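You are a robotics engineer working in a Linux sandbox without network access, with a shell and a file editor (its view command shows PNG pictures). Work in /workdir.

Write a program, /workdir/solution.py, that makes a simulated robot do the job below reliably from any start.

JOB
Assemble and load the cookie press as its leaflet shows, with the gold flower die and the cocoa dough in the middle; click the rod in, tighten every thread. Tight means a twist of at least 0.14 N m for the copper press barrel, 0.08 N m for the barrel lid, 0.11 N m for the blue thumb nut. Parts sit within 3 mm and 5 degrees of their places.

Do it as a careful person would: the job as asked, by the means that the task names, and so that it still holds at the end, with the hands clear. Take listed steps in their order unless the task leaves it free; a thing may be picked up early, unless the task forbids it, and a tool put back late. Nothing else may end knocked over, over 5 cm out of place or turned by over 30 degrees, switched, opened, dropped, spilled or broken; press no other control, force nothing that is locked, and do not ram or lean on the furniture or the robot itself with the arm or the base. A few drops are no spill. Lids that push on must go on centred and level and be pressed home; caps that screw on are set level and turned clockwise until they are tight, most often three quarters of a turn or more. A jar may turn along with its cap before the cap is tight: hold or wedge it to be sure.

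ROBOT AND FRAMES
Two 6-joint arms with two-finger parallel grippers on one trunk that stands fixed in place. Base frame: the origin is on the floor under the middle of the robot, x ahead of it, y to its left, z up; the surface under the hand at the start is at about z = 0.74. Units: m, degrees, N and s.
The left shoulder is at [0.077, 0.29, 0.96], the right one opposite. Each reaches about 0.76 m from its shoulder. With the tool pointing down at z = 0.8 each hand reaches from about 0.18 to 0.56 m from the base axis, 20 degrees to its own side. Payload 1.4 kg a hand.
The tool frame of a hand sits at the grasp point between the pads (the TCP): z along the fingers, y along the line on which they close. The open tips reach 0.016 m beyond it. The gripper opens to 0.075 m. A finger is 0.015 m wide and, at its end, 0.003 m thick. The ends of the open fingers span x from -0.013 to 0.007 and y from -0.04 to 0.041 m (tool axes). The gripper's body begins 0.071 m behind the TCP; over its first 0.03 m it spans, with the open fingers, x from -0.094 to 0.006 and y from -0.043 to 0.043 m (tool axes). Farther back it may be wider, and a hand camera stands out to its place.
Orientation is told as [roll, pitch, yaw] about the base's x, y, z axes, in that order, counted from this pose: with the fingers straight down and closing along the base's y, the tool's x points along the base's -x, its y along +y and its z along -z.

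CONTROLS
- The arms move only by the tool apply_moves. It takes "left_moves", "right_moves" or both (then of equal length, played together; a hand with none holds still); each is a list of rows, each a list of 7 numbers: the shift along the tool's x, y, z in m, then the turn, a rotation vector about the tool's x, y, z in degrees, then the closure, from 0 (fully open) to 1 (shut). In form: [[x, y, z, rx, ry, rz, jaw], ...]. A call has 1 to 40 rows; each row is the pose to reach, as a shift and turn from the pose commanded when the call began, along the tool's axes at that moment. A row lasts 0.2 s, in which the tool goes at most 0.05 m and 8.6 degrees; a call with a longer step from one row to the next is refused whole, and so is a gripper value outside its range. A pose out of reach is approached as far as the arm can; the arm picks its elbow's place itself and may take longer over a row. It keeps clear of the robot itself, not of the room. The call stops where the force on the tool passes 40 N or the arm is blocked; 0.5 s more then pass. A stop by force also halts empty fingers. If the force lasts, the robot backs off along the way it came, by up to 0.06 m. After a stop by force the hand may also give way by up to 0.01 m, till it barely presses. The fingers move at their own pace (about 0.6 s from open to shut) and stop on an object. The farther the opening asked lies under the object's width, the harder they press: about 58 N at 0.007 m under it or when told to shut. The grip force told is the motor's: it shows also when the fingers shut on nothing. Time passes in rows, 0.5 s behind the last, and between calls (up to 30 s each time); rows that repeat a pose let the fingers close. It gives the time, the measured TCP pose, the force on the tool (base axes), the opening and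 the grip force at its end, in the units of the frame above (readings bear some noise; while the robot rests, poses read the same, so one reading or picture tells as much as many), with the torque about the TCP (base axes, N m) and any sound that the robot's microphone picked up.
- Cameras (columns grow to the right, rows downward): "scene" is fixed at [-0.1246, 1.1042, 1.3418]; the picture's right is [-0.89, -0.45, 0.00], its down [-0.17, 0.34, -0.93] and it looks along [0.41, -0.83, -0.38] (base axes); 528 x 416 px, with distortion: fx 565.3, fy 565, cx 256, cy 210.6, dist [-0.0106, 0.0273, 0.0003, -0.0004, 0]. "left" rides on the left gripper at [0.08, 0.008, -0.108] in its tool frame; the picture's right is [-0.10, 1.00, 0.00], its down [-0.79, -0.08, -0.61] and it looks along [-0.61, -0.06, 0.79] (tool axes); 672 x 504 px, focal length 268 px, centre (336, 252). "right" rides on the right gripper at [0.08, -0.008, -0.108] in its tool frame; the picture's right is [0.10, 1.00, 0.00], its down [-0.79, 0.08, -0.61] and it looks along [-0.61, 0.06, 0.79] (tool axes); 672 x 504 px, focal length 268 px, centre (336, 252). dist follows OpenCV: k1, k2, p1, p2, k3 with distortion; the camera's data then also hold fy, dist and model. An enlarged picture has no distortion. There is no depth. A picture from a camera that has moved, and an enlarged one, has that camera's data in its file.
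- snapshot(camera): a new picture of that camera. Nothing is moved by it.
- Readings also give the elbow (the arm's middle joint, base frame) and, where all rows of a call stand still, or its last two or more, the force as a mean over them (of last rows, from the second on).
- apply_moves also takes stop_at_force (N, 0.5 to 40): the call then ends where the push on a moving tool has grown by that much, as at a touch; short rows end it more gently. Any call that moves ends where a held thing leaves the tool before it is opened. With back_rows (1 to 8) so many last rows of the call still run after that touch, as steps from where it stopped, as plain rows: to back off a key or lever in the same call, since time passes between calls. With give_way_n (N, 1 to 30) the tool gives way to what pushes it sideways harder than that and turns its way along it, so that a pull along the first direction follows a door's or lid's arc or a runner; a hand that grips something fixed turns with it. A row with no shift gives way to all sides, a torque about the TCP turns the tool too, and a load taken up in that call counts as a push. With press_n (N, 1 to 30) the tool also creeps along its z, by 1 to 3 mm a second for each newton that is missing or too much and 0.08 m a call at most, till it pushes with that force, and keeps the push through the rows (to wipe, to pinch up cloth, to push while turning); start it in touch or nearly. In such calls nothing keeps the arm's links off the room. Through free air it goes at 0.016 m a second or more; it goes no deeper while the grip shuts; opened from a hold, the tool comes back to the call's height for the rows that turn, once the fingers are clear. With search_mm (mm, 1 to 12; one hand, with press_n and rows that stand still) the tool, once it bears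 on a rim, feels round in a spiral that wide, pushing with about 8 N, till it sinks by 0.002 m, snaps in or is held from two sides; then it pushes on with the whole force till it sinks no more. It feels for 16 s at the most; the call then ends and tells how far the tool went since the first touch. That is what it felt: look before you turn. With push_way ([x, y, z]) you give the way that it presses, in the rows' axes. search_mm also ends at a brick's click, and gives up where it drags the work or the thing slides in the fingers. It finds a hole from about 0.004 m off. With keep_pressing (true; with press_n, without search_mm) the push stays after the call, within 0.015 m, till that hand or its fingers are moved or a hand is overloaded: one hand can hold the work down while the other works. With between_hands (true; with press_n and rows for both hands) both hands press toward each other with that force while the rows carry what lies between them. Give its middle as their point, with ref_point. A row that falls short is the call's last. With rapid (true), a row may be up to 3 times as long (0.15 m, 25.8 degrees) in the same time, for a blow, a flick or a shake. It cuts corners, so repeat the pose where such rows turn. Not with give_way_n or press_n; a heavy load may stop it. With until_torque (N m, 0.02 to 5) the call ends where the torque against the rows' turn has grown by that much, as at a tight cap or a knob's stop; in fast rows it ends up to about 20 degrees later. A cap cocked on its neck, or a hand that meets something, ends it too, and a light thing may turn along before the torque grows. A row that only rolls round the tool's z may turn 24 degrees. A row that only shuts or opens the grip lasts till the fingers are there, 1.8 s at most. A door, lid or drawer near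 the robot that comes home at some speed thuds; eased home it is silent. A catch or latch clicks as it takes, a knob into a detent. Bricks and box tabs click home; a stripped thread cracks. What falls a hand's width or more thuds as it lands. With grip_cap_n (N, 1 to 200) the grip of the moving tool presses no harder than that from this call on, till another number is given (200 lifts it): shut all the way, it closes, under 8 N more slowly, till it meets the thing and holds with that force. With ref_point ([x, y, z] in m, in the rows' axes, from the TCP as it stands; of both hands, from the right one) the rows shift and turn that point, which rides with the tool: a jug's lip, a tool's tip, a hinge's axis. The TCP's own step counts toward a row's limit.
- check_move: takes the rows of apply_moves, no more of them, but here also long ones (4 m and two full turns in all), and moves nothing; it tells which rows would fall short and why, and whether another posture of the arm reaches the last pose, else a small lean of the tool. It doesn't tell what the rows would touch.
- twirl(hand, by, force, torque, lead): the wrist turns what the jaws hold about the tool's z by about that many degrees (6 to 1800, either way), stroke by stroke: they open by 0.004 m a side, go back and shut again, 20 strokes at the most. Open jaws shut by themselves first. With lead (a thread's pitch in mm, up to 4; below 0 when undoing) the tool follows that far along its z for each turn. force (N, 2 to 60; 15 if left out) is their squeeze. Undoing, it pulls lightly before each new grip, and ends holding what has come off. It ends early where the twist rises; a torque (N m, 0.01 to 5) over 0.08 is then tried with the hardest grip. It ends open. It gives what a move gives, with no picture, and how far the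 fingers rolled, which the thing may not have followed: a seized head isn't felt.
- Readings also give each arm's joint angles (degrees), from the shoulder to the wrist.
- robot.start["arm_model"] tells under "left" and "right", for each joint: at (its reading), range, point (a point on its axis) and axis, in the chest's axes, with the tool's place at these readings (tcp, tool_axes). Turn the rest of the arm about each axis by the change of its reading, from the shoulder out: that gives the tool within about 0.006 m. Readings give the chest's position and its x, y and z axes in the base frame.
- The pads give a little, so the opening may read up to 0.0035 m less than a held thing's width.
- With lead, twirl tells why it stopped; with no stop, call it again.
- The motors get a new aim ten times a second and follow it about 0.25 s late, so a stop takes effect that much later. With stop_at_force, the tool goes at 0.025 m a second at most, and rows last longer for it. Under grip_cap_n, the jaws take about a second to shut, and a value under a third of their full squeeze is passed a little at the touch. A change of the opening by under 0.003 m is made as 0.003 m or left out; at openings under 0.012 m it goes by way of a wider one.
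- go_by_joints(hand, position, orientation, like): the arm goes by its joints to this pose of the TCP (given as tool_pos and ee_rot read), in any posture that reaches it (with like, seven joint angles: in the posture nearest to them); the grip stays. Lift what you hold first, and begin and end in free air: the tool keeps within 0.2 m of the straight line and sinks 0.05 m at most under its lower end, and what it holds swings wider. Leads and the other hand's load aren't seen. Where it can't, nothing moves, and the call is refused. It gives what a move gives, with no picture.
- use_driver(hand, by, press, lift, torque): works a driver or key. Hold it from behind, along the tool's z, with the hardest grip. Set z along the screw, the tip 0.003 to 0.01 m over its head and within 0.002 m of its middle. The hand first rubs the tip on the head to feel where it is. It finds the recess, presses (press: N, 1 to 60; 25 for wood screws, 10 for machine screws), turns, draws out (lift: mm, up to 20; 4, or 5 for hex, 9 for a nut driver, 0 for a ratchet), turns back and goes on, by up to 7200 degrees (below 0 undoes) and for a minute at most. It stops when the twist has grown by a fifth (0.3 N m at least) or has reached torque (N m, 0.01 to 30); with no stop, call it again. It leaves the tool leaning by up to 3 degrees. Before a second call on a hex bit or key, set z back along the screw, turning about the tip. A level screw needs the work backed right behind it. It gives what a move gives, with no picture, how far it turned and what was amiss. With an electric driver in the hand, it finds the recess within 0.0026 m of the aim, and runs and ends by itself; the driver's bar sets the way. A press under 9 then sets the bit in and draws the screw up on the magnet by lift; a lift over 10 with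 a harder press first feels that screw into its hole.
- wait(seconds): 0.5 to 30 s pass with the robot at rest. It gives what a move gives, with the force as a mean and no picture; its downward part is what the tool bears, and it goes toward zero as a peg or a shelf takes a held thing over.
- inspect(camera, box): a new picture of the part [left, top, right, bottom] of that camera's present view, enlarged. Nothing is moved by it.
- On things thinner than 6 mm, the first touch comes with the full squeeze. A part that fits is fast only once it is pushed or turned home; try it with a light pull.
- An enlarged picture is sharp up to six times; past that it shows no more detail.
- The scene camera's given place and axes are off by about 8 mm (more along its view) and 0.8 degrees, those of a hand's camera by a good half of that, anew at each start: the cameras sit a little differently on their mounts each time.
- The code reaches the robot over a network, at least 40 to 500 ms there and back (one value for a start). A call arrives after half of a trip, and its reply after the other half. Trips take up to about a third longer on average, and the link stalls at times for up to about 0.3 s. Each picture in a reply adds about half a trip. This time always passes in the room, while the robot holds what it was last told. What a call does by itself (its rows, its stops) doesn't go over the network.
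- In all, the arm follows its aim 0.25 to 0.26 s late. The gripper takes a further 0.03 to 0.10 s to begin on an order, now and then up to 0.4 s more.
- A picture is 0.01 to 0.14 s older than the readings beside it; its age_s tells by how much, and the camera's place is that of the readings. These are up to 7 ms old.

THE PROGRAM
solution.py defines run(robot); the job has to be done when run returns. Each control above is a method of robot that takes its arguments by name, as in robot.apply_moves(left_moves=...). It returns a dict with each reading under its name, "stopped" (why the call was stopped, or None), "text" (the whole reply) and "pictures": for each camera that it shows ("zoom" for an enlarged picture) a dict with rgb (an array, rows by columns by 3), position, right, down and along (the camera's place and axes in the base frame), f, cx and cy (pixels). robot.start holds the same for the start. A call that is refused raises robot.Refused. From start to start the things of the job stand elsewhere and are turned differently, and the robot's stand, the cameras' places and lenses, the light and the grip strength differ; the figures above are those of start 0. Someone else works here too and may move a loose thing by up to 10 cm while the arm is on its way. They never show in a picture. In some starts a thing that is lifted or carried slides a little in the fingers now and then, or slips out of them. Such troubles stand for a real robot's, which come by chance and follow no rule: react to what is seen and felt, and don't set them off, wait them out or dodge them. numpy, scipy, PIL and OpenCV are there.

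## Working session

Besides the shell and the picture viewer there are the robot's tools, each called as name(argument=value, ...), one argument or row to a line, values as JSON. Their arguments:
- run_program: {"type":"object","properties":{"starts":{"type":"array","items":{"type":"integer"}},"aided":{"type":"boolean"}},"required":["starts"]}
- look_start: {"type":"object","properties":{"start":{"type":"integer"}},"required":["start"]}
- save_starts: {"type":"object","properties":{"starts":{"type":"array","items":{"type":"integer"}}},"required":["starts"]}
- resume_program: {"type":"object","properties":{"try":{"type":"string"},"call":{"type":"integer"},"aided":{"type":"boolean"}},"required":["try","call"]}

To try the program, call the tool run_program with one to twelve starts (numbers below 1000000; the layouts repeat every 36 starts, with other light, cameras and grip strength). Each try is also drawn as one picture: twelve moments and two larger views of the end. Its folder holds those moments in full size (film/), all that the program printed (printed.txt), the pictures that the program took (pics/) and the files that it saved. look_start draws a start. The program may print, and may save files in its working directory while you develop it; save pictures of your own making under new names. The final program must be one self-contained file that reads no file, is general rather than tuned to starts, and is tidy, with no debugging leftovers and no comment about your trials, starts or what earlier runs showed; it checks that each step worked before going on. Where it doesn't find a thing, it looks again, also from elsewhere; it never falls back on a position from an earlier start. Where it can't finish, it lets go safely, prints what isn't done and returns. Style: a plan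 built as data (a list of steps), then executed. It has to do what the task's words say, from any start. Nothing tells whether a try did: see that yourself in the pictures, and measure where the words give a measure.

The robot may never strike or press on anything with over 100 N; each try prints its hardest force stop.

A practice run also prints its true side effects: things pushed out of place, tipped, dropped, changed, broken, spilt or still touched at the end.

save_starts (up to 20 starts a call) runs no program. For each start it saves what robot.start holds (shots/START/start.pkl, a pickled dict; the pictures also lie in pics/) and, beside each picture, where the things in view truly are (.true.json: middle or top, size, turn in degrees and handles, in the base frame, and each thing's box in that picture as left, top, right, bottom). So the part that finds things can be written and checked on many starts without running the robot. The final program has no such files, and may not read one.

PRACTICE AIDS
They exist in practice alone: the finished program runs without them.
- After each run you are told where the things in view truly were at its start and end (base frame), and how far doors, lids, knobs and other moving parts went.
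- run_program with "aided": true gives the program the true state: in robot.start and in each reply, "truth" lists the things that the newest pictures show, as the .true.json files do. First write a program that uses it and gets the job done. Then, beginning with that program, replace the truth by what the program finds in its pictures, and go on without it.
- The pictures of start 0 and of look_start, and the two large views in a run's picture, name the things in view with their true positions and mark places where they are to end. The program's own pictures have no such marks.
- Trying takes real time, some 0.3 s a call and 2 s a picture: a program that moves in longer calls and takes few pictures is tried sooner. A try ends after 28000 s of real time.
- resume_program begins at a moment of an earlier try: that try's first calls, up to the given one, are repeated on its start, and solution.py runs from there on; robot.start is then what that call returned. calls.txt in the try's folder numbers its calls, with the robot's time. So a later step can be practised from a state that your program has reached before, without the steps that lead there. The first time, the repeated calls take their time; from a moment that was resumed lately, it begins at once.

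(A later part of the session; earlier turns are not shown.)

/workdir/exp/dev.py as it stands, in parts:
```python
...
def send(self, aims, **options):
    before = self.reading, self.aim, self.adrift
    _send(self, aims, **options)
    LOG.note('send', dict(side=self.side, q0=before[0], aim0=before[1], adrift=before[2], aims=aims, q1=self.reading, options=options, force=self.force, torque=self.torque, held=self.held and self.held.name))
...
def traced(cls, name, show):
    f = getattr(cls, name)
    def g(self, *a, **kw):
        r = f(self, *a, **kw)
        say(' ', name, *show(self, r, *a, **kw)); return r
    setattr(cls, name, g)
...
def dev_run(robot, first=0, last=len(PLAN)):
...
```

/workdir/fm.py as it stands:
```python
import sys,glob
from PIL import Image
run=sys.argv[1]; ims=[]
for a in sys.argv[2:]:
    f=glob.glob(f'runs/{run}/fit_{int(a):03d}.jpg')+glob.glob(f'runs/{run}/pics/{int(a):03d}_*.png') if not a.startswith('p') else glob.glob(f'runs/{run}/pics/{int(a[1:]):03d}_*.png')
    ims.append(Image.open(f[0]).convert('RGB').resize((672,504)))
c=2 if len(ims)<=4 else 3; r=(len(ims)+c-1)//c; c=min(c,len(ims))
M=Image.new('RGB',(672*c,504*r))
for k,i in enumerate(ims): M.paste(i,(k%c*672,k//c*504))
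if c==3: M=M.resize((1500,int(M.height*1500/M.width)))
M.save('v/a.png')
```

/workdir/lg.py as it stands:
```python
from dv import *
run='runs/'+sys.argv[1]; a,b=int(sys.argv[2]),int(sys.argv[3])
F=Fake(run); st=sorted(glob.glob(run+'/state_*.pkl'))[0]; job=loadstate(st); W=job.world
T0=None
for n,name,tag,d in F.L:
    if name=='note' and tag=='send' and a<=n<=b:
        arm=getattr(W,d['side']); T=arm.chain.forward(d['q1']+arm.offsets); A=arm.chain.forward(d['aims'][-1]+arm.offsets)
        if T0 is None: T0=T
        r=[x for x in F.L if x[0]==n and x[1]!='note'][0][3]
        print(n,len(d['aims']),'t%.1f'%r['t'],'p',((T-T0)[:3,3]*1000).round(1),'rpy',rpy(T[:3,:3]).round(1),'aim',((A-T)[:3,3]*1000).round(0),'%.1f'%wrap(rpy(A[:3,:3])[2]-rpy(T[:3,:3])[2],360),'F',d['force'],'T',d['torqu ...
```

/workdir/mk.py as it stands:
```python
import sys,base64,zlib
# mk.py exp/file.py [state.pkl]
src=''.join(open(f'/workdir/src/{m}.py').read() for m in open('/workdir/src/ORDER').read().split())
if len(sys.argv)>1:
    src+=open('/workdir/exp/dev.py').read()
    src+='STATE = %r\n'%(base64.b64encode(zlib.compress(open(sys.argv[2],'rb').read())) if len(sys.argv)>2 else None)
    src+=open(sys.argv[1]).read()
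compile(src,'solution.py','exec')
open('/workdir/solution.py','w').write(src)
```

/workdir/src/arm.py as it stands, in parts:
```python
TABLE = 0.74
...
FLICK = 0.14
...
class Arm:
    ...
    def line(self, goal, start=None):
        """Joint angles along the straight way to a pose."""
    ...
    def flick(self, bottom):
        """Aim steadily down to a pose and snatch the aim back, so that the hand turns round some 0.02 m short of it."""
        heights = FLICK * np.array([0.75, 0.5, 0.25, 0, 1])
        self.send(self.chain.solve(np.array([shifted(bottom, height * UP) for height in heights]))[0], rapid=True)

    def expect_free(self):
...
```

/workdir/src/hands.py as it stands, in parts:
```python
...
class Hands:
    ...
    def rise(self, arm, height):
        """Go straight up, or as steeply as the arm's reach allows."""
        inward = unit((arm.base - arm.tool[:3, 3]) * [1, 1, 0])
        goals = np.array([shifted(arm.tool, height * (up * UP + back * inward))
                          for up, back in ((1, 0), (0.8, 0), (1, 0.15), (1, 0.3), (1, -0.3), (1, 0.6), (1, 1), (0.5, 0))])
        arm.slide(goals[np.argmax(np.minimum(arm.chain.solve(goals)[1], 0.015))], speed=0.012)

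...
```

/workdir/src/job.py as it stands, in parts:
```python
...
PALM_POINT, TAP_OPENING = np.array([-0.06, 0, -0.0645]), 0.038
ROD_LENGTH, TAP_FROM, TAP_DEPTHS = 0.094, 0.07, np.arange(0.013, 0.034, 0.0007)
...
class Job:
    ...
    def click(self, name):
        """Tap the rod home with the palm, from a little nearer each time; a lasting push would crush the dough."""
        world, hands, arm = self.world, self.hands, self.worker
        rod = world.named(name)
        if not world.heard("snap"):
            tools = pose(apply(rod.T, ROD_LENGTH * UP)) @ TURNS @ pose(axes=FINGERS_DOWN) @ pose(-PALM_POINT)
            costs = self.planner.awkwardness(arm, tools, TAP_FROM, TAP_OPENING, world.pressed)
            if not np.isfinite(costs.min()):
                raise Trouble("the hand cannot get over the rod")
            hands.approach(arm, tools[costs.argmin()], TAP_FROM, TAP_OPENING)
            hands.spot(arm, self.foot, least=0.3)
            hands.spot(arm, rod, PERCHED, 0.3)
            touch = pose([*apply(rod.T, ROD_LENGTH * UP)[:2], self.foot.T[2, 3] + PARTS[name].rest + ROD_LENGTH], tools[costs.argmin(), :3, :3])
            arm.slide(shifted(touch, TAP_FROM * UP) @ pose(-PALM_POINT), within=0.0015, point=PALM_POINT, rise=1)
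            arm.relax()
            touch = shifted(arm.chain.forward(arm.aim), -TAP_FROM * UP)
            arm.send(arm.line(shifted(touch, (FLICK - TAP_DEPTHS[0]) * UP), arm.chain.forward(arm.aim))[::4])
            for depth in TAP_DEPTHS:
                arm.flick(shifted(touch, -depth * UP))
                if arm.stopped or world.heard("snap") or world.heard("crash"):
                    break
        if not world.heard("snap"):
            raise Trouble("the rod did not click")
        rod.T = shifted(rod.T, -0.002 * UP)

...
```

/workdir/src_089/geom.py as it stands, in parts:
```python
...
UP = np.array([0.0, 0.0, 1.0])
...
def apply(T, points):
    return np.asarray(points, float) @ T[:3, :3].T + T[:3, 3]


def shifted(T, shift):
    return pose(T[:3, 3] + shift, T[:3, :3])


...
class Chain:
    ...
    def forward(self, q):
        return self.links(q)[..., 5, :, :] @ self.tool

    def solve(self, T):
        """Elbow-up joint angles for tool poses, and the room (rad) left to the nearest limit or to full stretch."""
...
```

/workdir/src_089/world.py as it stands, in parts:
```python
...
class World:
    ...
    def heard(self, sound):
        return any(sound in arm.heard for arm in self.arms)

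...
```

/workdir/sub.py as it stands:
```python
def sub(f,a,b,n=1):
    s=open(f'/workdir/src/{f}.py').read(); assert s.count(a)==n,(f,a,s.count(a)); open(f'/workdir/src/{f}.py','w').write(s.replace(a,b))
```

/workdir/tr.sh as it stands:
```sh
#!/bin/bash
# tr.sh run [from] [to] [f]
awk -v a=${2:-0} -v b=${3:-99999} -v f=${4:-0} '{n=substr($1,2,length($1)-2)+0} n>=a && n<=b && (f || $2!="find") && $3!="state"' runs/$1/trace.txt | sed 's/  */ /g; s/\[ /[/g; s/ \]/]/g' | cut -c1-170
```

```bash
cd /workdir && python3 - <<'E'
from sub import sub
sub('arm','''        heights = FLICK * np.array([0.75, 0.5, 0.25, 0, 1])
        self.send(self.chain.solve(np.array([shifted(bottom, height * UP) for height in heights]))[0], rapid=True)
''','''        path = self.chain.solve(np.array([shifted(bottom, share * FLICK * UP) for share in (1, 0.75, 0.5, 0.25, 0, 1)]))[0]
        self.send(path - self.offsets, rapid=True)
''')
sub('job','''            touch = shifted(arm.chain.forward(arm.aim), -TAP_FROM * UP)
            arm.send(arm.line(shifted(touch, (FLICK - TAP_DEPTHS[0]) * UP), arm.chain.forward(arm.aim))[::4])
            for depth in TAP_DEPTHS:
                arm.flick(shifted(touch, -depth * UP))
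                if arm.stopped or world.heard("snap") or world.heard("crash"):
                    break
''','''            over = arm.chain.forward(arm.aim + arm.offsets)
            for depth in TAP_DEPTHS:
                arm.flick(shifted(over, -(TAP_FROM + depth) * UP))
                if arm.stopped or world.heard("snap") or world.heard("crash"):
                    break
            hands.rise(arm, max(touch[2, 3] + TAP_FROM - apply(arm.tool, PALM_POINT)[2], 0))
''')
sub('job','"""Tap the rod home with the palm, from a little nearer each time; a lasting push would crush the dough."""','"""Tap the rod home with the palm, a little deeper each time; a lasting push would crush the dough."""')
s=open('exp/dev.py').read()
import re
s=re.sub(r"traced\(Arm, 'flick'.*\n","traced(Arm, 'flick', lambda s, r, bottom: ('bottom %.1f' % ((apply(bottom, PALM_POINT)[2] - TABLE - 0.215) * 1000),))\n",s)
open('exp/dev.py','w').write(s)
E
cat > exp/r9.py <<'E'
def run(robot):
    dev_run(robot, first=10, last=12)
E
python3 mk.py exp/r9.py runs/093_start87/state_10.pkl; ./tr.sh 093_start88 60 200 | cut -c1-220 | head -60
```

```text
[66] lower from 6.0 to -9.0 reached 1.4 off [2.81 -0.48] tilt 0.5 F [1.1 -1.1 -1.3]
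[69] == step 2 insert die
[80] take die left cost 2.9 lean 0 w 46.5 f 16.5 grip err [0.02 0.01 -0.15] [-0.04 -0.01 -0.18]
[81] STOPPED stopped in row 17 (left hand): the held thing left the tool; the commanded pose is now the measured one
[81] !! insert die: the left arm was stopped: stopped in row 17 (left hand): the held thing left the tool; the commanded pose is now the measured one
[95] in_place die False [0.45 -0.81 8.1] tilt 0.4
[120] take die left cost 3.3 lean 0 w 46.2 f 15.8 grip err [2.01 0. 0.87] [-0.06 -0.06 -0.21]
[126] sight die shift [0.49 0.31 -0.26] at [0.86 -1.86 39.45]
[131] sight die shift [-0.1 -0.05 0.26] at [-0.06 -0.7 37.41]
[134] lower from 37.2 to 31.2 reached 33.1 off [-2.45 -0.2] tilt 1.0 F [2.3 -0.9 -0.3]
[135] sight die shift [-0.42 -0.65 0.14] at [-2.14 0.26 32.01]
[142] sight die shift [0.53 0.92 0.13] at [2.11 -3.33 40.36]
[146] sight die shift [0.77 1.26 0.19] at [0.25 -2.01 37.05]
[150] sight die shift [-0.2 0.04 0.08] at [0.51 -1.53 37.01]
[156] lower from 37.2 to 31.2 reached 32.7 off [-1.91 -0.39] tilt 0.4 F [2.2 -1.5 -0.8]
[157] sight die shift [-0.35 -0.57 -0.14] at [-0.75 -0.27 31.74]
[174] in_place die False [-0. 0. 17.] tilt 0.2
[191] in_place die False [-0. -0. 17.] tilt 0.1
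[191] prod False
[191] !! insert die: the die is not in its place
```

resume_program(
  try="093_start87",
  call=449,
)

```text
start 87: the program ran to its end; ended at 707 s after 74 calls; force stops 0; side effects: none; picture: runs/104_start87/film.png
truly, at the start (base frame, m): cookie press foot middle [0.521, 0.004, 0.756], turned 104.0 degrees; flower die middle [0.33, 0.26, 0.763], turned -92.0 degrees; honey dough round middle [0.353, -0.156, 0.759], turned -95.0 degrees; cocoa dough round middle [0.295, -0.115, 0.759], turned -95.0 degrees; honey dough round middle [0.288, -0.186, 0.759], turned -95.0 degrees; press piston middle [0.287, 0.086, 0.753], turned 141.0 degrees; press handle middle [0.522, -0.187, 0.746], turned 15.0 degrees; copper press barrel middle [0.418, 0.379, 0.765], turned 7.0 degrees; piston rod middle [0.493, -0.114, 0.795], turned -71.0 degrees; barrel lid middle [0.457, 0.122, 0.751], turned -111.0 degrees; blue thumb nut middle [0.298, 0.015, 0.748], turned -132.0 degrees; dough plate middle [0.312, -0.152, 0.746], turned -95.0 degrees; star die middle [0.25, 0.263, 0.763], turned -92.0 degrees; die holder middle [0.33, 0.26, 0.75], turned -92.0 degrees; ribbon die middle [0.41, 0.257, 0.763], turned -92.0 degrees; sugar bee middle [0.495, 0.46, 0.764], turned 0.0 degrees
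truly, at the end (base frame, m): cookie press foot middle [0.343, 0.17, 0.756], turned -19.0 degrees; flower die middle [0.342, 0.171, 0.76], turned -149.0 degrees; press piston middle [0.343, 0.169, 0.861], turned 170.0 degrees; press handle middle [0.522, -0.187, 0.746], turned 15.0 degrees; copper press barrel middle [0.343, 0.17, 0.82], turned 53.0 degrees; piston rod middle [0.343, 0.169, 0.906], turned -29.0 degrees; barrel lid middle [0.343, 0.17, 0.882], turned -79.0 degrees; blue thumb nut middle [0.298, 0.015, 0.748], turned -132.0 degrees; ribbon die middle [0.41, 0.257, 0.763], turned -92.0 degrees; die holder middle [0.33, 0.26, 0.75], turned -92.0 degrees; star die middle [0.25, 0.263, 0.763], turned -92.0 degrees; dough plate middle [0.312, -0.152, 0.746], turned -95.0 degrees; sugar bee middle [0.495, 0.46, 0.764], turned 0.0 degrees; rod holder middle [0.492, -0.114, 0.756], turned -71.0 degrees; cookie press leaflet middle [0.714, 0.055, 0.873], turned -90.0 degrees; sugar flower middle [0.495, 0.505, 0.762], turned 0.0 degrees
[523] done t 706 real 91
```

```bash
cd /workdir && grep -B3 "snap" runs/104_start87/trace.txt | cut -c1-120; ./tr.sh 093_start88 78 135 1 | cut -c1-170 | head -50; python3 fm.py 093_start88 93 95 118 158 165 174 2>&1 | tail -2; ls runs/093_start88/fit_* | sed 's/.*fit_//' | tr '\n' ' ' | cut -c1-400
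```

```text
[470]   flick bottom -20.7
[471]   flick bottom -21.4
[472]   flick bottom -22.1
[473]   HEARD heard: snap
[80] find die sup 0.79 seen 390 shift [-0. -0.02 0.18] turn [0.01 -0.15 -0.]
[80] take die left cost 2.9 lean 0 w 46.5 f 16.5 grip err [0.02 0.01 -0.15] [-0.04 -0.01 -0.18]
[81] STOPPED stopped in row 17 (left hand): the held thing left the tool; the commanded pose is now the measured one
[81] !! insert die: the left arm was stopped: stopped in row 17 (left hand): the held thing left the tool; the commanded pose is now the measured one
[86] find foot sup 0.69 seen 548 shift [0.01 1.81 -0.21] turn [-0.02 -0. 0.]
[87] find die sup 0.44 seen 167 shift [0.38 0.14 -7.51] turn [-1.72 -0.45 -0.]
[88] find die sup 0.90 seen 65 shift [0.72 -0.16 -7.66] turn [0.13 -0.01 -0.]
[90] find foot sup 0.67 seen 704 shift [1.23 0.09 0.69] turn [0.02 -0.08 -0.]
[91] find die sup 0.54 seen 107 shift [-0.21 0.05 -0.11] turn [0.99 -0.74 -0.]
[92] find die sup 0.39 seen 148 shift [0.12 0.2 -0.52] turn [0.27 -0.42 -0.]
[94] find foot sup 0.80 seen 680 shift [-1.78 -2.43 0.03] turn [-0.23 -0.02 0.]
[95] find die sup 0.89 seen 125 shift [-0.29 -0.77 -1.13] turn [-1.57 0.73 -0.]
[95] in_place die False [0.45 -0.81 8.1] tilt 0.4
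[107] find die sup 0.49 seen 407 shift [1.94 -1.39 0.87] turn [-0.18 0.16 -0.]
[108] find die sup 0.46 seen 406 shift [1.97 -1.43 0.71] turn [-0.18 0.12 -0.]
[112] find die sup 0.49 seen 405 shift [0.69 0.35 0.13] turn [-0.12 -0.03 0.]
[113] find die sup 0.49 seen 405 shift [0.51 0.26 -0.09] turn [-0.13 -0.03 0.]
[120] find die sup 0.46 seen 388 shift [0.03 -0.07 -0.36] turn [0.02 -0.13 0.]
[120] find die sup 0.46 seen 387 shift [0.03 -0.09 -0.39] turn [0.01 -0.15 0.02]
[120] take die left cost 3.3 lean 0 w 46.2 f 15.8 grip err [2.01 0. 0.87] [-0.06 -0.06 -0.21]
[122] find die sup 0.47 seen 388 shift [0.01 0.02 -0.06] turn [0.27 0.01 0.]
[122] find die sup 0.47 seen 388 shift [-0.02 0.03 0.03] turn [0.07 0.13 -0.]
[123] find foot sup 0.72 seen 711 shift [0.42 1.33 0.19] turn [0.1 0.06 -0.]
[126] find die sup 0.49 seen 388 shift [-0.17 0.11 0.31] turn [-0.13 0.11 0.]
[126] find die sup 0.49 seen 388 shift [-0.17 0.11 0.31] turn [-0.14 0.12 0.01]
[126] find press sup 0.86 seen 327 shift [0.5 0.31 -0.26] turn [-0. -0.02 0.]
[126] sight die shift [0.49 0.31 -0.26] at [0.86 -1.86 39.45]
[131] find die sup 0.49 seen 388 shift [-0.03 0.02 0.05] turn [0.02 0.02 -0.]
[131] find die sup 0.49 seen 388 shift [-0.03 0.02 0.05] turn [0.03 0.02 0.]
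[131] find press sup 0.87 seen 323 shift [-0.08 -0.02 0.26] turn [0.04 -0.03 0.]
[131] sight die shift [-0.1 -0.05 0.26] at [-0.06 -0.7 37.41]
[134] lower from 37.2 to 31.2 reached 33.1 off [-2.45 -0.2] tilt 1.0 F [2.3 -0.9 -0.3]
[135] find die sup 0.45 seen 389 shift [-0.07 0.08 0.27] turn [0.18 0.12 -0.]
[135] find die sup 0.36 seen 394 shift [-2.64 4.33 8.16] turn [1.42 1.24 0.08]
[135] find press sup 0.89 seen 386 shift [-0.42 -0.64 0.14] turn [0.01 -0. -0.]
[135] sight die shift [-0.42 -0.65 0.14] at [-2.14 0.26 32.01]
                          ~^^^
IndexError: list index out of range
052.jpg 054.jpg 059.jpg 061.jpg 069.jpg 071.jpg 075.jpg 080.jpg 086.jpg 087.jpg 088.jpg 090.jpg 091.jpg 092.jpg 094.jpg 095.jpg 107.jpg 108.jpg 112.jpg 113.jpg 120.jpg 122.jpg 123.jpg 126.jpg 131.jpg 135.jpg 138.jpg 139.jpg 142.jpg 146.jpg 150.jpg 157.jpg 160.jpg 161.jpg 162.jpg 164.jpg 165.jpg 166.jpg 168.jpg 169.jpg 170.jpg 172.jpg 173.jpg 174.jpg 176.jpg 181.jpg 182.jpg 183.jpg 185.jpg 186.jpg 
```

```bash
cd /workdir && python3 fm.py 093_start88 80 87 88 95 107 120 161 165 2>&1 | tail -2
```

```text
(no output)
```

View /workdir/v/a.png

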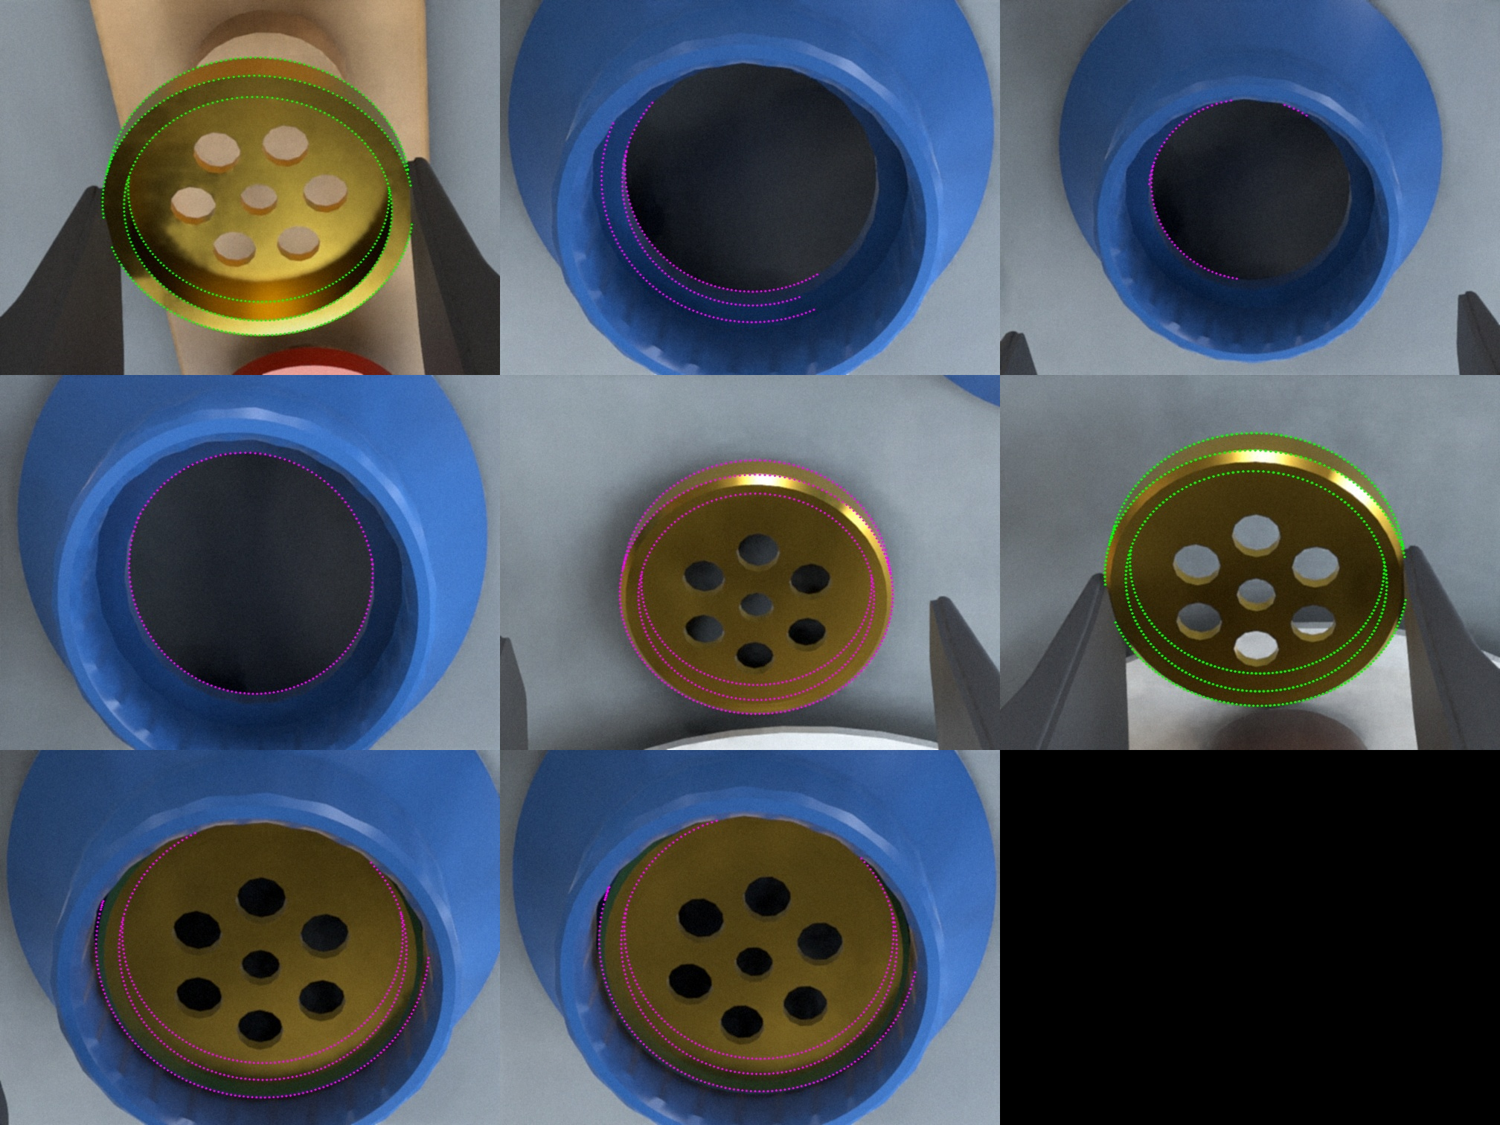

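```bash
cd /workdir && ./tr.sh 093_start80 100 260 | cut -c1-200 | head -20; cat t85.py; python3 t85.py | cut -c1-200; cat src/parts.py
```

```text
[102] take die left cost 3.1 lean 0 w 46.1 f 16.3 grip err [0.55 -0.09 -0.68] [0.05 -0.18 -0.1]
[108] sight die shift [0.63 -2.07 -0.35] at [0.68 1.91 39.99]
[110] sight die shift [0.18 -0.91 0.] at [0.22 1.03 35.23]
[112] sight die shift [0.13 0.74 0.59] at [0.51 -0.04 35.38]
[115] lower from 36.6 to 30.6 reached 32.7 off [0.3 0.58] tilt 0.4 F [0.6 0.4 0.7]
[116] sight die shift [-0.21 0.63 -0.22] at [1. 0.01 32.63]
[120] in_place die True [0.17 0.51 18.8] tilt 0.1
[120] == step 3 insert barrel
[135] STOPPED stopped in row 8 (left hand): the held thing left the tool; the commanded pose is now the measured one
[135] !! insert barrel: the left arm was stopped: stopped in row 8 (left hand): the held thing left the tool; the commanded pose is now the measured one
[148] !! insert barrel: neither hand can get at the barrel
[148] !! insert barrel: neither hand can get at the barrel
[148] !! insert barrel: neither hand can get at the barrel
[148] !! insert barrel: neither hand can get at the barrel
[148] !! insert barrel: neither hand can get at the barrel
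[148] Traceback (most recent call last):
[149] !! Not done from insert barrel
from dv import *
import re
n=0
for run in sorted(glob.glob('runs/0[6-9]*')):
    if not os.path.exists(run+'/trace.txt'): continue
    s=open(run+'/trace.txt').read()
    if '== step 0' not in s: continue
    n+=1
    ev=re.findall(r'\[(\d+)\] !! (\w+ \w+): .*(held thing left|not in the fingers)',s)
    if not ev: continue
    L=loadlog(run) if os.path.exists(run+'/log.pkl') else []
    for c,step,why in ev:
        c=int(c); calls={x[0]:x for x in L if x[1] in('apply_moves',)}
        take=[int(k) for k in re.findall(r'\[(\d+)\]\s+take ',s) if int(k)<=c]
        out=''
        if calls:
            k=max(k for k in calls if k<=c); side='left' if 'left_moves' in calls[k][2] else 'right'
            out='z %.0f'%((calls[k][3][side+'_tool_pos'][2]-.74)*1000)
        print(run[5:],c,step,why[:8],'calls since take',c-take[-1] if take else None,out,'done' if 'done t' in s else 'FAIL')
print(n)
060_start0 65 stand foot held thi calls since take 1 z 64 FAIL
060_start0 273 insert honey not in t calls since take 2 z 209 FAIL
067_start2 323 insert honey not in t calls since take 4 z 174 FAIL
067_start4 306 insert honey not in t calls since take 1 z 179 FAIL
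071_start9 132 insert barrel held thi calls since take 23 z 70 done
073_start26 99 insert die held thi calls since take 1 z 67 done
078_start38 128 insert barrel held thi calls since take 21 z 70 done
078_start39 240 insert honey held thi calls since take 1 z 186 done
079_start47 309 insert honey not in t calls since take 50 z 68 FAIL
081_start53 138 insert barrel held thi calls since take 1 z 76 done
083_start56 566 insert handle held thi calls since take 1 z 95 done
083_start57 285 insert honey held thi calls since take 1 z 208 done
083_start61 141 insert barrel held thi calls since take 1 z 104 FAIL
089_start70 236 insert honey held thi calls since take 106 z 63 done
089_start71 327 insert honey held thi calls since take 1 z 156 done
089_start76 259 insert cocoa held thi calls since take 37 z 39 done
089_start76 325 insert honey held thi calls since take 1 z 105 done
089_start79 244 insert honey held thi calls since take 1 z 146 done
093_start80 135 insert barrel held thi calls since take 33 z 77 FAIL
093_start85 62 stand foot held thi calls since take 1 z 124 FAIL
093_start85 387 insert honey held thi calls since take 1 z 186 FAIL
093_start87 60 stand foot held thi calls since take 1 z 78 FAIL
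093_start88 81 insert die held thi calls since take 1 z 87 FAIL
093_start90 265 insert honey held thi calls since take 1 z 167 done
109


SPINS = np.arange(0, 360, 15)
TURNS = spun(np.eye(4), SPINS)


def top_grasps(tip, leans):
    """Tool poses in an upright part's frame, with the lowest corner of the fingers at the height tip."""
    grasps = []
    for lean in leans:
        axes = hand_axes(0, -lean)
        pad = np.array([0.001 + 0.003 * math.sin(math.radians(lean)), 0, 0.012])
        grasps.append(pose([*-(axes @ pad)[:2], tip - (FINGER[:4] @ axes[2]).min() / 1000], axes))
    return np.array(grasps)


def wall_grasps(leans):
    """Tool poses across the barrel's wall, as high as its collar and the palm allow."""
    pad = spatial.ConvexHull(FINGER[:, [0, 2]] / 1000).equations
    collar = np.array([(x, 0, 0.099) for x in np.linspace(-0.011, 0.011, 5)])
    grasps = []
    for lean in leans:
        for flip in (0, math.pi):
            axes = hand_axes(0, -lean) @ rot(flip * UP)
            for height in (0.072, 0.064, 0.056, 0.048):
                grasp = pose(height * UP - 0.001 * axes[:, 2], axes)
                beside = (apply(inv(grasp), collar)[:, [0, 2]] @ pad[:, :2].T + pad[:, 2]).max(1).min()
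                if beside > 0.004 and apply(inv(grasp), BARREL.corners)[:, 2].min() > -0.06:
                    grasps.append(grasp)
                    break
    return np.array(grasps)


class Part:
    """How a part is handled. Lengths are given in mm, and heights are those of its bottom in the press.

    width, tip, force: where and how hard the fingers hold it (no force: it is brittle). lean: how far the hand may lean
    at the press. view: from how far ahead, aside and above the hand looks at the press. entry: where the part is lined up.
    release: between which heights it is let go. rest: where it then comes to lie."""

    def __init__(self, shapes, width, tip, force, lean=0, view=(0, 0, 0), entry=0, release=(0, 0), rest=0, rise=30, grasps=None):
        self.shapes, self.force = shapes, force
        self.width, self.tip, self.entry, self.rest, self.rise = np.array([width, tip, entry, rest, rise]) / 1000
        self.view, self.release = np.array(view) / 1000, np.array(release) / 1000
        self.opening = min(self.width + 0.016, 0.075)
        self.grasps = top_grasps(self.tip, (-10, 0, 10, 20, 27, 34, 40, 45, 50)) if grasps is None else grasps
        self.fit = np.degrees(np.arccos(-self.grasps[:, 2, 2])) < lean + 0.5
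        self.turns, self.askew = np.array([TURNS] * len(self.grasps)), np.zeros(len(TURNS))


class Bar(Part):
    """A part that is not round. It can be taken by an end too, and swings into line when the fingers close on it askew."""

    def __init__(self, *arguments):
        super().__init__(*arguments)
        pivots = [np.eye(4)] * len(self.grasps) + [pose([-0.028, 0, 0])] * 4
        self.grasps = np.array(pivots) @ np.vstack([self.grasps, self.grasps[-4:]])
        self.fit = np.r_[self.fit, [False] * 4]
        angles = np.arange(-45, 46, 15)
        self.turns = np.array([[end @ turn @ inv(pivot) for end in spun(np.eye(4), (0, 180)) for turn in spun(pivot, angles)]
                               for pivot in pivots])
        self.askew = np.tile(np.abs(angles), 2)


class Thread:
    """A thread: its pitch and the seat of its part in mm, its turns, and the grasp, grip, push and twist that it is tightened with."""

    def __init__(self, pitch, seat, turns, tip, lean, force, push, twist):
        self.pitch, self.seat, self.turns, self.force, self.push, self.twist = pitch / 1000, seat / 1000, turns, force, push, twist
        self.grasp = top_grasps(tip / 1000, [lean])[0]


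PARTS = {
    "foot": Part([FOOT], 57, 19, 30),
    "die": Part([DIE], 47, 2.5, 20, 20, (0, 60, 0), 36.5, (30.5, 35), 17),
    "barrel": Part([BARREL], 48, 103.5, FULL_GRIP, 62, (0, 75, 12), 36.5, (25, 34.5), 30, 50, wall_grasps(range(30, 141, 10))),
    "honey": Part([DOUGH], 39, 16, None, 34, (0, 50, 0), 141, (124, 131)),
    "cocoa": Part([DOUGH], 39, 16, None, 34, (0, 50, 0), 141, (124, 131)),
    "piston": Part([PISTON], 18, 15, 25, 20, (0, 50, 0), 141, (120, 130), 108.2),
    "rod": Part([SHAFT, SQUARE, STUD], 10, 45, FULL_GRIP, 50, (0, 15, 30), 138, (123, 128.5), 121, 50),
    "lid": Part([LID], 56.4, 7, 30, 27, (40, 0, 0), 204, (126, 135), 131),
    "handle": Bar([HANDLE], 20, 4, 30, 27, (0, 28, 0), 216.5, (194, 198.5), 191),
    "nut": Part([NUT], 25.4, 5, 25, 27, (28, 0, 0), 216.5, (206, 212), 209.7),
}
THREADS = {
    "barrel": Thread(3, 23.8, 2, 103.5, 0, 40, 12, 0.25),
    "lid": Thread(3, 124.5, 2, 5, -10, 40, 12, 0.2),
    "nut": Thread(1, 203.5, 6, 5, 0, 35, 0, 0.25),
}
STANDS = {"plate": [PLATE], "rod holder": [ROD_HOLDER], "die holder": [DIE_HOLDER], "other die": [DIE], "shelf": [SHELF]}
SHAPES = {**STANDS, **{name: part.shapes for name, part in PARTS.items()}}
BEDS = {"honey": {"plate": 0.0037}, "cocoa": {"plate": 0.0037}, "die": {"die holder": 0.02}, "die holder": {"die": 0, "other die": 0},
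        "plate": {"honey": 0, "cocoa": 0}, "rod holder": {"rod": 0}}
WHOLE_PRESS = [Turned([(0, 0), (40, 0), (29, 16), (29, 147), (0, 147)], [], []), Turned([(0, 0), (12, 0), (12, 215), (0, 215)], [], [])]
```

```bash
cd /workdir && python3 lg.py 093_start80 124 136 | cut -c1-200; cat src/hands.py
```

```text
124 1 t268.2 p [0. 0. 0.] rpy [ 16.2  20.5 -94.1] aim [ 2.  0. -5.] -0.6 F [-7.8  1.2  0.9] T [0.01 0.02 0.03] w63.0 
125 1 t269.2 p [ 1.6  0.6 -0.3] rpy [ 16.   20.1 -94.8] aim [-0.  2. -4.] -0.5 F [-3.7 -0.7  0. ] T [ 0.01 -0.06  0.05] w63.0 
126 1 t270.2 p [ 1.5 -0.1  1.3] rpy [ 16.3  19.9 -94.2] aim [ 0.  2. -4.] 0.3 F [-7.4  0.9  1.9] T [-0.03  0.02 -0.04] w63.0 
127 1 t271.2 p [ 2.9  0.6 -1.6] rpy [ 16.6  20.2 -94.1] aim [ -3.   1. -10.] -0.4 F [-7.9  0.6  2.3] T [-0.02  0.01  0.02] w63.0 
128 1 t272.2 p [ 1.6  0.7 -0.2] rpy [ 16.2  20.4 -94.2] aim [-1.  1. -4.] -0.3 F [-3.8 -0.3 -0.2] T [-0.03 -0.06 -0.03] w63.0 
130 1 t273.8 p [ 1.5  2.1 -0.3] rpy [ 16.1  20.4 -94.2] aim [-1.  3. -3.] -0.1 F [-2.   0.5 -0.2] T [ 0.01 -0.03  0.02] w63.0 
131 1 t274.8 p [1.2 2.  1.2] rpy [ 16.   20.5 -94.1] aim [-1.  2. -4.] 0.2 F [2.2 0.2 0.4] T [-0.03  0.02 -0.05] w63.0 
132 1 t276.1 p [ 1.   3.  -1.8] rpy [ 15.9  20.9 -93.9] aim [-2.  1. -9.] 0.0 F [-8.1  0.4  2.6] T [-0.03  0.04 -0.01] w63.4 
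133 1 t277.1 p [ 3.4  2.5 -0.7] rpy [ 16.1  21.  -93.9] aim [-2.  1. -3.] -0.1 F [ 4.9 -1.5  1.3] T [-0.08  0.12  0.03] w63.4 
134 2 t279.0 p [ 2.6  2.7 -1.2] rpy [ 16.2  21.  -93.9] aim [-1.  0. -3.] -0.1 F [ 1.37 -0.63  1.22] T [-0.06 -0.04  0.02] w47.2 
135 8 t281.6 p [ 1.4  1.2 40.6] rpy [ 15.4  20.8 -94.4] aim [ 5.  2. 16.] 0.7 F [-1.5  0.8  0.1] T [ 0.02  0.01 -0.03] w1.1 
136 1 t282.6 p [ 1.3  1.5 39.6] rpy [ 15.3  20.8 -94.4] aim [ 1. -0. -1.] -0.2 F [ 0.63  0.2  -0.16] T [-0.01  0.03  0.01] w0.0 


ON_TABLE = np.array([0.004, 0.004, 0.002, 0.004, 0.004, 0.004])
NEARBY = np.array([0.0015, 0.0015, 0.0015, 0.004, 0.004, 0.004])
UNDER_HAND = np.array([0.0015, 0.0015, 0.0006, 0.001, 0.001, 0.001])
PERCHED = np.array([0.002, 0.002, 0.003, 0.03, 0.03, 0.004])
LEANING = np.array([0.0015, 0.0015, 0.001, 0.015, 0.015, 0.3])
IN_HAND = np.array([0.002, 0.0006, 0.002, 0.012, 0.03, 0.01])
SLIPPED = np.array([0.008, 0.002, 0.008, 0.03, 0.15, 0.03])
PAD = np.array([0, 0, 0.012])


def upright(T, position):
    return pose(position, rot(swing(T[:3, 2], UP)) @ T[:3, :3])


def tilt(T):
    return math.degrees(math.acos(min(T[2, 2], 1)))


class Hands:
    """Looking closely, taking, carrying, setting down and turning."""

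    def __init__(self, world):
        self.world = world

    def close_up(self, arm, thing, margin):
        corners = thing.corners(self.world.pose_of(thing))
        return arm.picture(corners + margin * unit(corners - corners.mean(0)))

    def spot(self, arm, thing, spread=ON_TABLE, least=0.4):
        """Measure where a thing stands. A lying barrel is also tried end for end."""
        guesses, fits = [thing.T], []
        if thing.name == "handle" or tilt(thing.T) > 45:
            spread = np.r_[spread[:5], 12 * spread[5]]
        if tilt(thing.T) > 45:
            guesses.append(turned(thing.T, math.pi * UP, thing.middle()))
        for wider in (1, 2.5):
            picture = self.close_up(arm, thing, 2.5 * wider * spread[0])
            fits += [self.world.find(picture, thing, spread * [wider, wider, 1, 1, 1, 1], guess=guess) for guess in guesses]
            fit = best_of(fits)
            if fit and fit.support > 0.6:
                break
        if fit is None or fit.support < least:
            raise Lost(thing, "where it was")
        if thing.name == "foot":
            # From afar a picture tells the distance less well than the table's height does.
            sight = fit.T[:3, 3] - picture.T[:3, 3]
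            fit.T[:3, 3] += (TABLE - fit.T[2, 3]) * sight / sight[2] / (1 + 0.12 / (sight @ sight))
        self.world.move(thing, fit.T)

    def holds(self, arm):
        return arm.spans(PARTS[arm.held.name].width, 0.006)

    def feel(self, arm, margin=0.008):
        """Measure how the held part lies in the fingers; gives the picture. Only that tells whether a brittle one is still there."""
        thing, brittle = arm.held, PARTS[arm.held.name].force is None
        if not self.holds(arm):
            raise Lost(thing, "in the fingers")
        picture = self.close_up(arm, thing, margin)
        fit = self.world.find(picture, thing, IN_HAND, arm.tool[:3, :3])
        if fit is None or fit.support < (0.65 if brittle else 0.5):
            fit = best_of([fit, self.world.find(picture, thing, SLIPPED, arm.tool[:3, :3], count=8)])
        near = fit and np.linalg.norm(thing.middle(fit.T) - thing.middle()) < 0.016
        if fit and fit.support > (0.25 if near else 1 if brittle else 0.6):
            thing.grip = inv(arm.tool) @ fit.T
        elif brittle:
            raise Lost(thing, "in the fingers")
        if thing.name == "rod":
            self.feel_rod(arm, picture)
        return picture

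    def feel_rod(self, arm, picture):
        """Note if the held rod has slid along its length. Its shaft looks the same then, but is smooth only up to three sharp steps."""
        rod, drops = arm.held, np.arange(-0.008, 0.042, 0.0005)
        T = inv(picture.T) @ self.world.pose_of(rod)
        front = unit(inv(T)[:3, 3] * [1, 1, 0])

        def sharpness(radius, height):
            points = [radius * front + side * np.cross(UP, front) + np.outer(height + end - drops, UP)
                      for end in (-0.0006, 0.0006) for side in (-0.0012, 0, 0.0012)]
            colours = picture.sample(picture.smooth(), picture.project(apply(T, np.array(points)))) + 15
            step = np.linalg.norm(np.log(colours[:3].mean(0) / colours[3:].mean(0)), axis=-1)
            return step / (step + 0.5)

        steps = np.array([2 * sharpness(0.005, 0.0719), sharpness(0.004, 0.082), sharpness(0.0023, 0.094)])
        shaft = np.max([sharpness(0.005, height) for height in np.arange(0.045, 0.07, 0.001)], 0)
        score = (steps + 2 * ndimage.maximum_filter1d(steps, 5)).sum(0) / 3 - 2 * shaft
        if score.max() > 1.2 and abs(drops[score.argmax()]) > 0.002:
            rod.grip = rod.grip @ pose(-drops[score.argmax()] * UP)
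            fit = self.world.find(picture, rod, IN_HAND * 0.5, arm.tool[:3, :3], count=1)
            rod.grip = inv(arm.tool) @ fit.T if fit else rod.grip

    def find_press(self, picture, T, spread):
        """Fit the press with its foot near T. Through a held barrel, the holes of the die show better than anything else."""
        world, press = self.world, self.world.press()
        fits = [world.find(picture, press, spread, guess=T, count=2)]
        if picture.arm.held.name == "barrel":
            press.body = [(HOLES, pose(PARTS["die"].rest * UP))]
            fits += [world.find(picture, press, [*spread[:5], 0.2], guess=T @ turn, count=1) for turn in TURNS[:4]]
        return best_of(fit for fit in fits if fit and fit.seen > 0.03)

    def sight(self, arm):
        """Measure the held part and the press under it in one picture. Gives how far the press is from where it was thought.

        Under the nut there shows little but the handle, whose play makes it no guide."""
        foot = self.world.pressed[0]
        fit = self.find_press(self.feel(arm, 0.018), foot.T, UNDER_HAND)
        if fit and fit.support < 0.25 and fit.seen > 0.1:
            raise Lost(foot, "under the hand")
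        if fit is None or fit.support < 0.55 or arm.held.name == "nut":
            return np.zeros(3)
        level = (arm.held.T - foot.T)[2, 3] * UP
        shift = apply(fit.T, level) - apply(foot.T, level)
        self.world.move(foot, shifted(foot.T, shift))
        return shift

    def approach(self, arm, goal, rise, opening=None):
        """Go to a pose that much above the goal, with the other hand out of the way."""
        if not self.world.other(arm).anchored:
            self.world.park(self.world.other(arm))
        if opening:
            arm.open_on_the_way(opening)
        self.world.travel(arm, shifted(goal, rise * UP))

    def rise(self, arm, height):
        """Go straight up, or as steeply as the arm's reach allows."""
        inward = unit((arm.base - arm.tool[:3, 3]) * [1, 1, 0])
        goals = np.array([shifted(arm.tool, height * (up * UP + back * inward))
                          for up, back in ((1, 0), (0.8, 0), (1, 0.15), (1, 0.3), (1, -0.3), (1, 0.6), (1, 1), (0.5, 0))])
        arm.slide(goals[np.argmax(np.minimum(arm.chain.solve(goals)[1], 0.015))], speed=0.012)

    def shut(self, arm, thing, force):
        """Close the fingers on a part; gives its pose in the hand."""
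        part = PARTS[thing.name]
        if force:
            arm.set_jaw(0, force)
        else:
            arm.pinch(part.width)
        if not (arm.spans(part.width, 0.004) or arm.rest().spans(part.width, 0.004)):
            arm.set_jaw(opening_for(thing))
            raise Lost(thing, "between the fingers")
        grip = inv(arm.tool) @ thing.T
        return shifted(grip, [0, -apply(grip, apply(inv(grip), PAD) * UP)[1], 0])

    def take(self, thing, move):
        """Take a part and lift it clear."""
        arm, part = move.arm, PARTS[thing.name]
        self.approach(arm, move.start @ move.grasp, part.rise, opening_for(thing))
        planned = inv(thing.T) @ move.start
        for spread in (ON_TABLE, NEARBY):
            before = thing.T
            try:
                self.spot(arm, thing, np.maximum(spread, PERCHED) if self.world.on_press(thing.middle()) else spread)
            except Lost:
                if spread is ON_TABLE:
                    raise
            if gap(before, thing.T)[1] > 25:
                raise Trouble(f"the {thing.name} lies the other way round")
            arm.slide(thing.T @ planned @ move.grasp, within=0.0009, point=PAD)
        thing.T = thing.T @ planned
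        thing.grip, arm.held = self.shut(arm, thing, part.force), thing
        self.rise(arm, part.rise)
        height = self.world.pose_of(thing)[2, 3]
        self.feel(arm)
        sunk = height - self.world.pose_of(thing)[2, 3]
        if sunk > 0.008:
            self.rise(arm, sunk)

    def bring(self, arm, T, within=None):
        """Take the held part straight to a pose."""
        arm.slide(T @ inv(arm.held.grip), within, arm.held.grip[:3, 3])

    def lower(self, arm, start, end, step):
        """Take the held part down in steps, until it bears on something. Joints that hardly have to move are left alone."""
        thing, forces = arm.held, [arm.force[2]]
        offset = arm.q - arm.line(start @ inv(thing.grip))[-1]
        for share in np.linspace(0, 1, int((start[2, 3] - end[2, 3]) / step + 0.5) + 1)[1:]:
            goal = between(start, end, share)
            q = arm.line(goal @ inv(thing.grip))[-1] + offset
            arm.follow([np.where(np.abs(q - arm.q) > SLACK, q, arm.q)], 0.003, learn=False)
            arm.expect_free()
            height = self.world.pose_of(thing)[2, 3]
            lag, felt = height - goal[2, 3], arm.force[2] - np.median(forces)
            if lag > 0.007 or height < start[2, 3] - 0.002 and (lag > 0.004 or lag + felt / 1000 > 0.0045):
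                break
            forces.append(arm.force[2])
        arm.relax()

    def let_go(self, arm, opening):
        thing = arm.held
        self.world.pose_of(thing)
        arm.set_jaw(opening)
        arm.held = thing.grip = None

    def set_down(self, arm, T):
        """Put the held part on the table."""
        thing, part = arm.held, PARTS[arm.held.name]
        self.approach(arm, T @ inv(thing.grip), part.rise)
        if part.force:
            self.feel(arm)
        self.bring(arm, shifted(T, 0.006 * UP), 0.002)
        self.lower(arm, shifted(T, 0.006 * UP), shifted(T, -0.009 * UP), 0.003)
        self.let_go(arm, part.opening)
        thing.T = pose([*thing.T[:2, 3], T[2, 3]], T[:3, :3])
        self.rise(arm, part.rise)
        self.spot(arm, thing)

    def turn_to(self, arm, thing, yaw):
        """Swing the open hand round a part on the press to a yaw, and shut it there. Gives the part's pose in the hand."""
        grasp, point = THREADS[thing.name].grasp, thing.T[:3, 3]
        outward = azimuth(point - arm.base)
        now = outward + wrap(rpy(arm.tool[:3, :3])[2] - outward, 360)
        if abs(now - yaw) > 5:
            path = spun(pose(point), np.linspace(now, yaw, int(abs(now - yaw) / 3) + 2)[1:]) @ grasp
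            arm.follow(arm.chain.solve(path)[0], 0.06, steady=True, rapid=True)
            arm.expect_free()
        self.spot(arm, thing, NEARBY, 0.3)
        thing.T = spun(pose(thing.T[:3, 3]), [yaw])[0]
        arm.slide(thing.T @ grasp, within=0.0012, point=PAD)
        return self.shut(arm, thing, THREADS[thing.name].force)

    def twist(self, arm, thing, grip, angles, push, limit):
        """Turn a part clockwise to each of the angles, pushing the harder the more it resists.

        Gives the twist if that passed the limit or the press began to shift, else None."""
        start, pitch = thing.T, THREADS[thing.name].pitch

        def path(a, b):
            angles = np.linspace(a, b, int(abs(b - a) / 3) + 2)[1:]
            parts = [shifted(T, -pitch * angle / 360 * UP) for T, angle in zip(spun(start, -angles), angles)]
            return arm.chain.solve(np.array(parts) @ inv(grip))[0]

        gone, twist, ended = 0.0, 0.0, False
        if push:
            arm.follow(path(0, 0), 0.02, steady=True, push=push)
        for angle in angles:
            push = min(push * (1.15 if twist > 0.6 * limit else 1), 26)
            arm.follow(path(gone, angle), 0.03 if push else 0.05, steady=True, push=push, rapid=not push)
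            arm.expect_free()
            gone, twist, now = angle, arm.torque[2], arm.tool @ grip
            if twist > limit:
                twist = (twist + arm.rest().torque[2]) / 2
            ended = twist > limit or np.linalg.norm((now - start)[:2, 3]) > 0.005 or tilt(now) > 3
            if ended:
                break
        gone -= wrap(math.degrees(angle_about(UP, start[:3, 0], now[:3, 0])) + gone, 360)
        if push or ended:
            arm.follow(path(gone, gone), 0.02, steady=True, push=push / 2)
        thing.T, thing.screwed = shifted(start, -pitch * gone / 360 * UP), thing.screwed + gone
        return twist if ended else None
```

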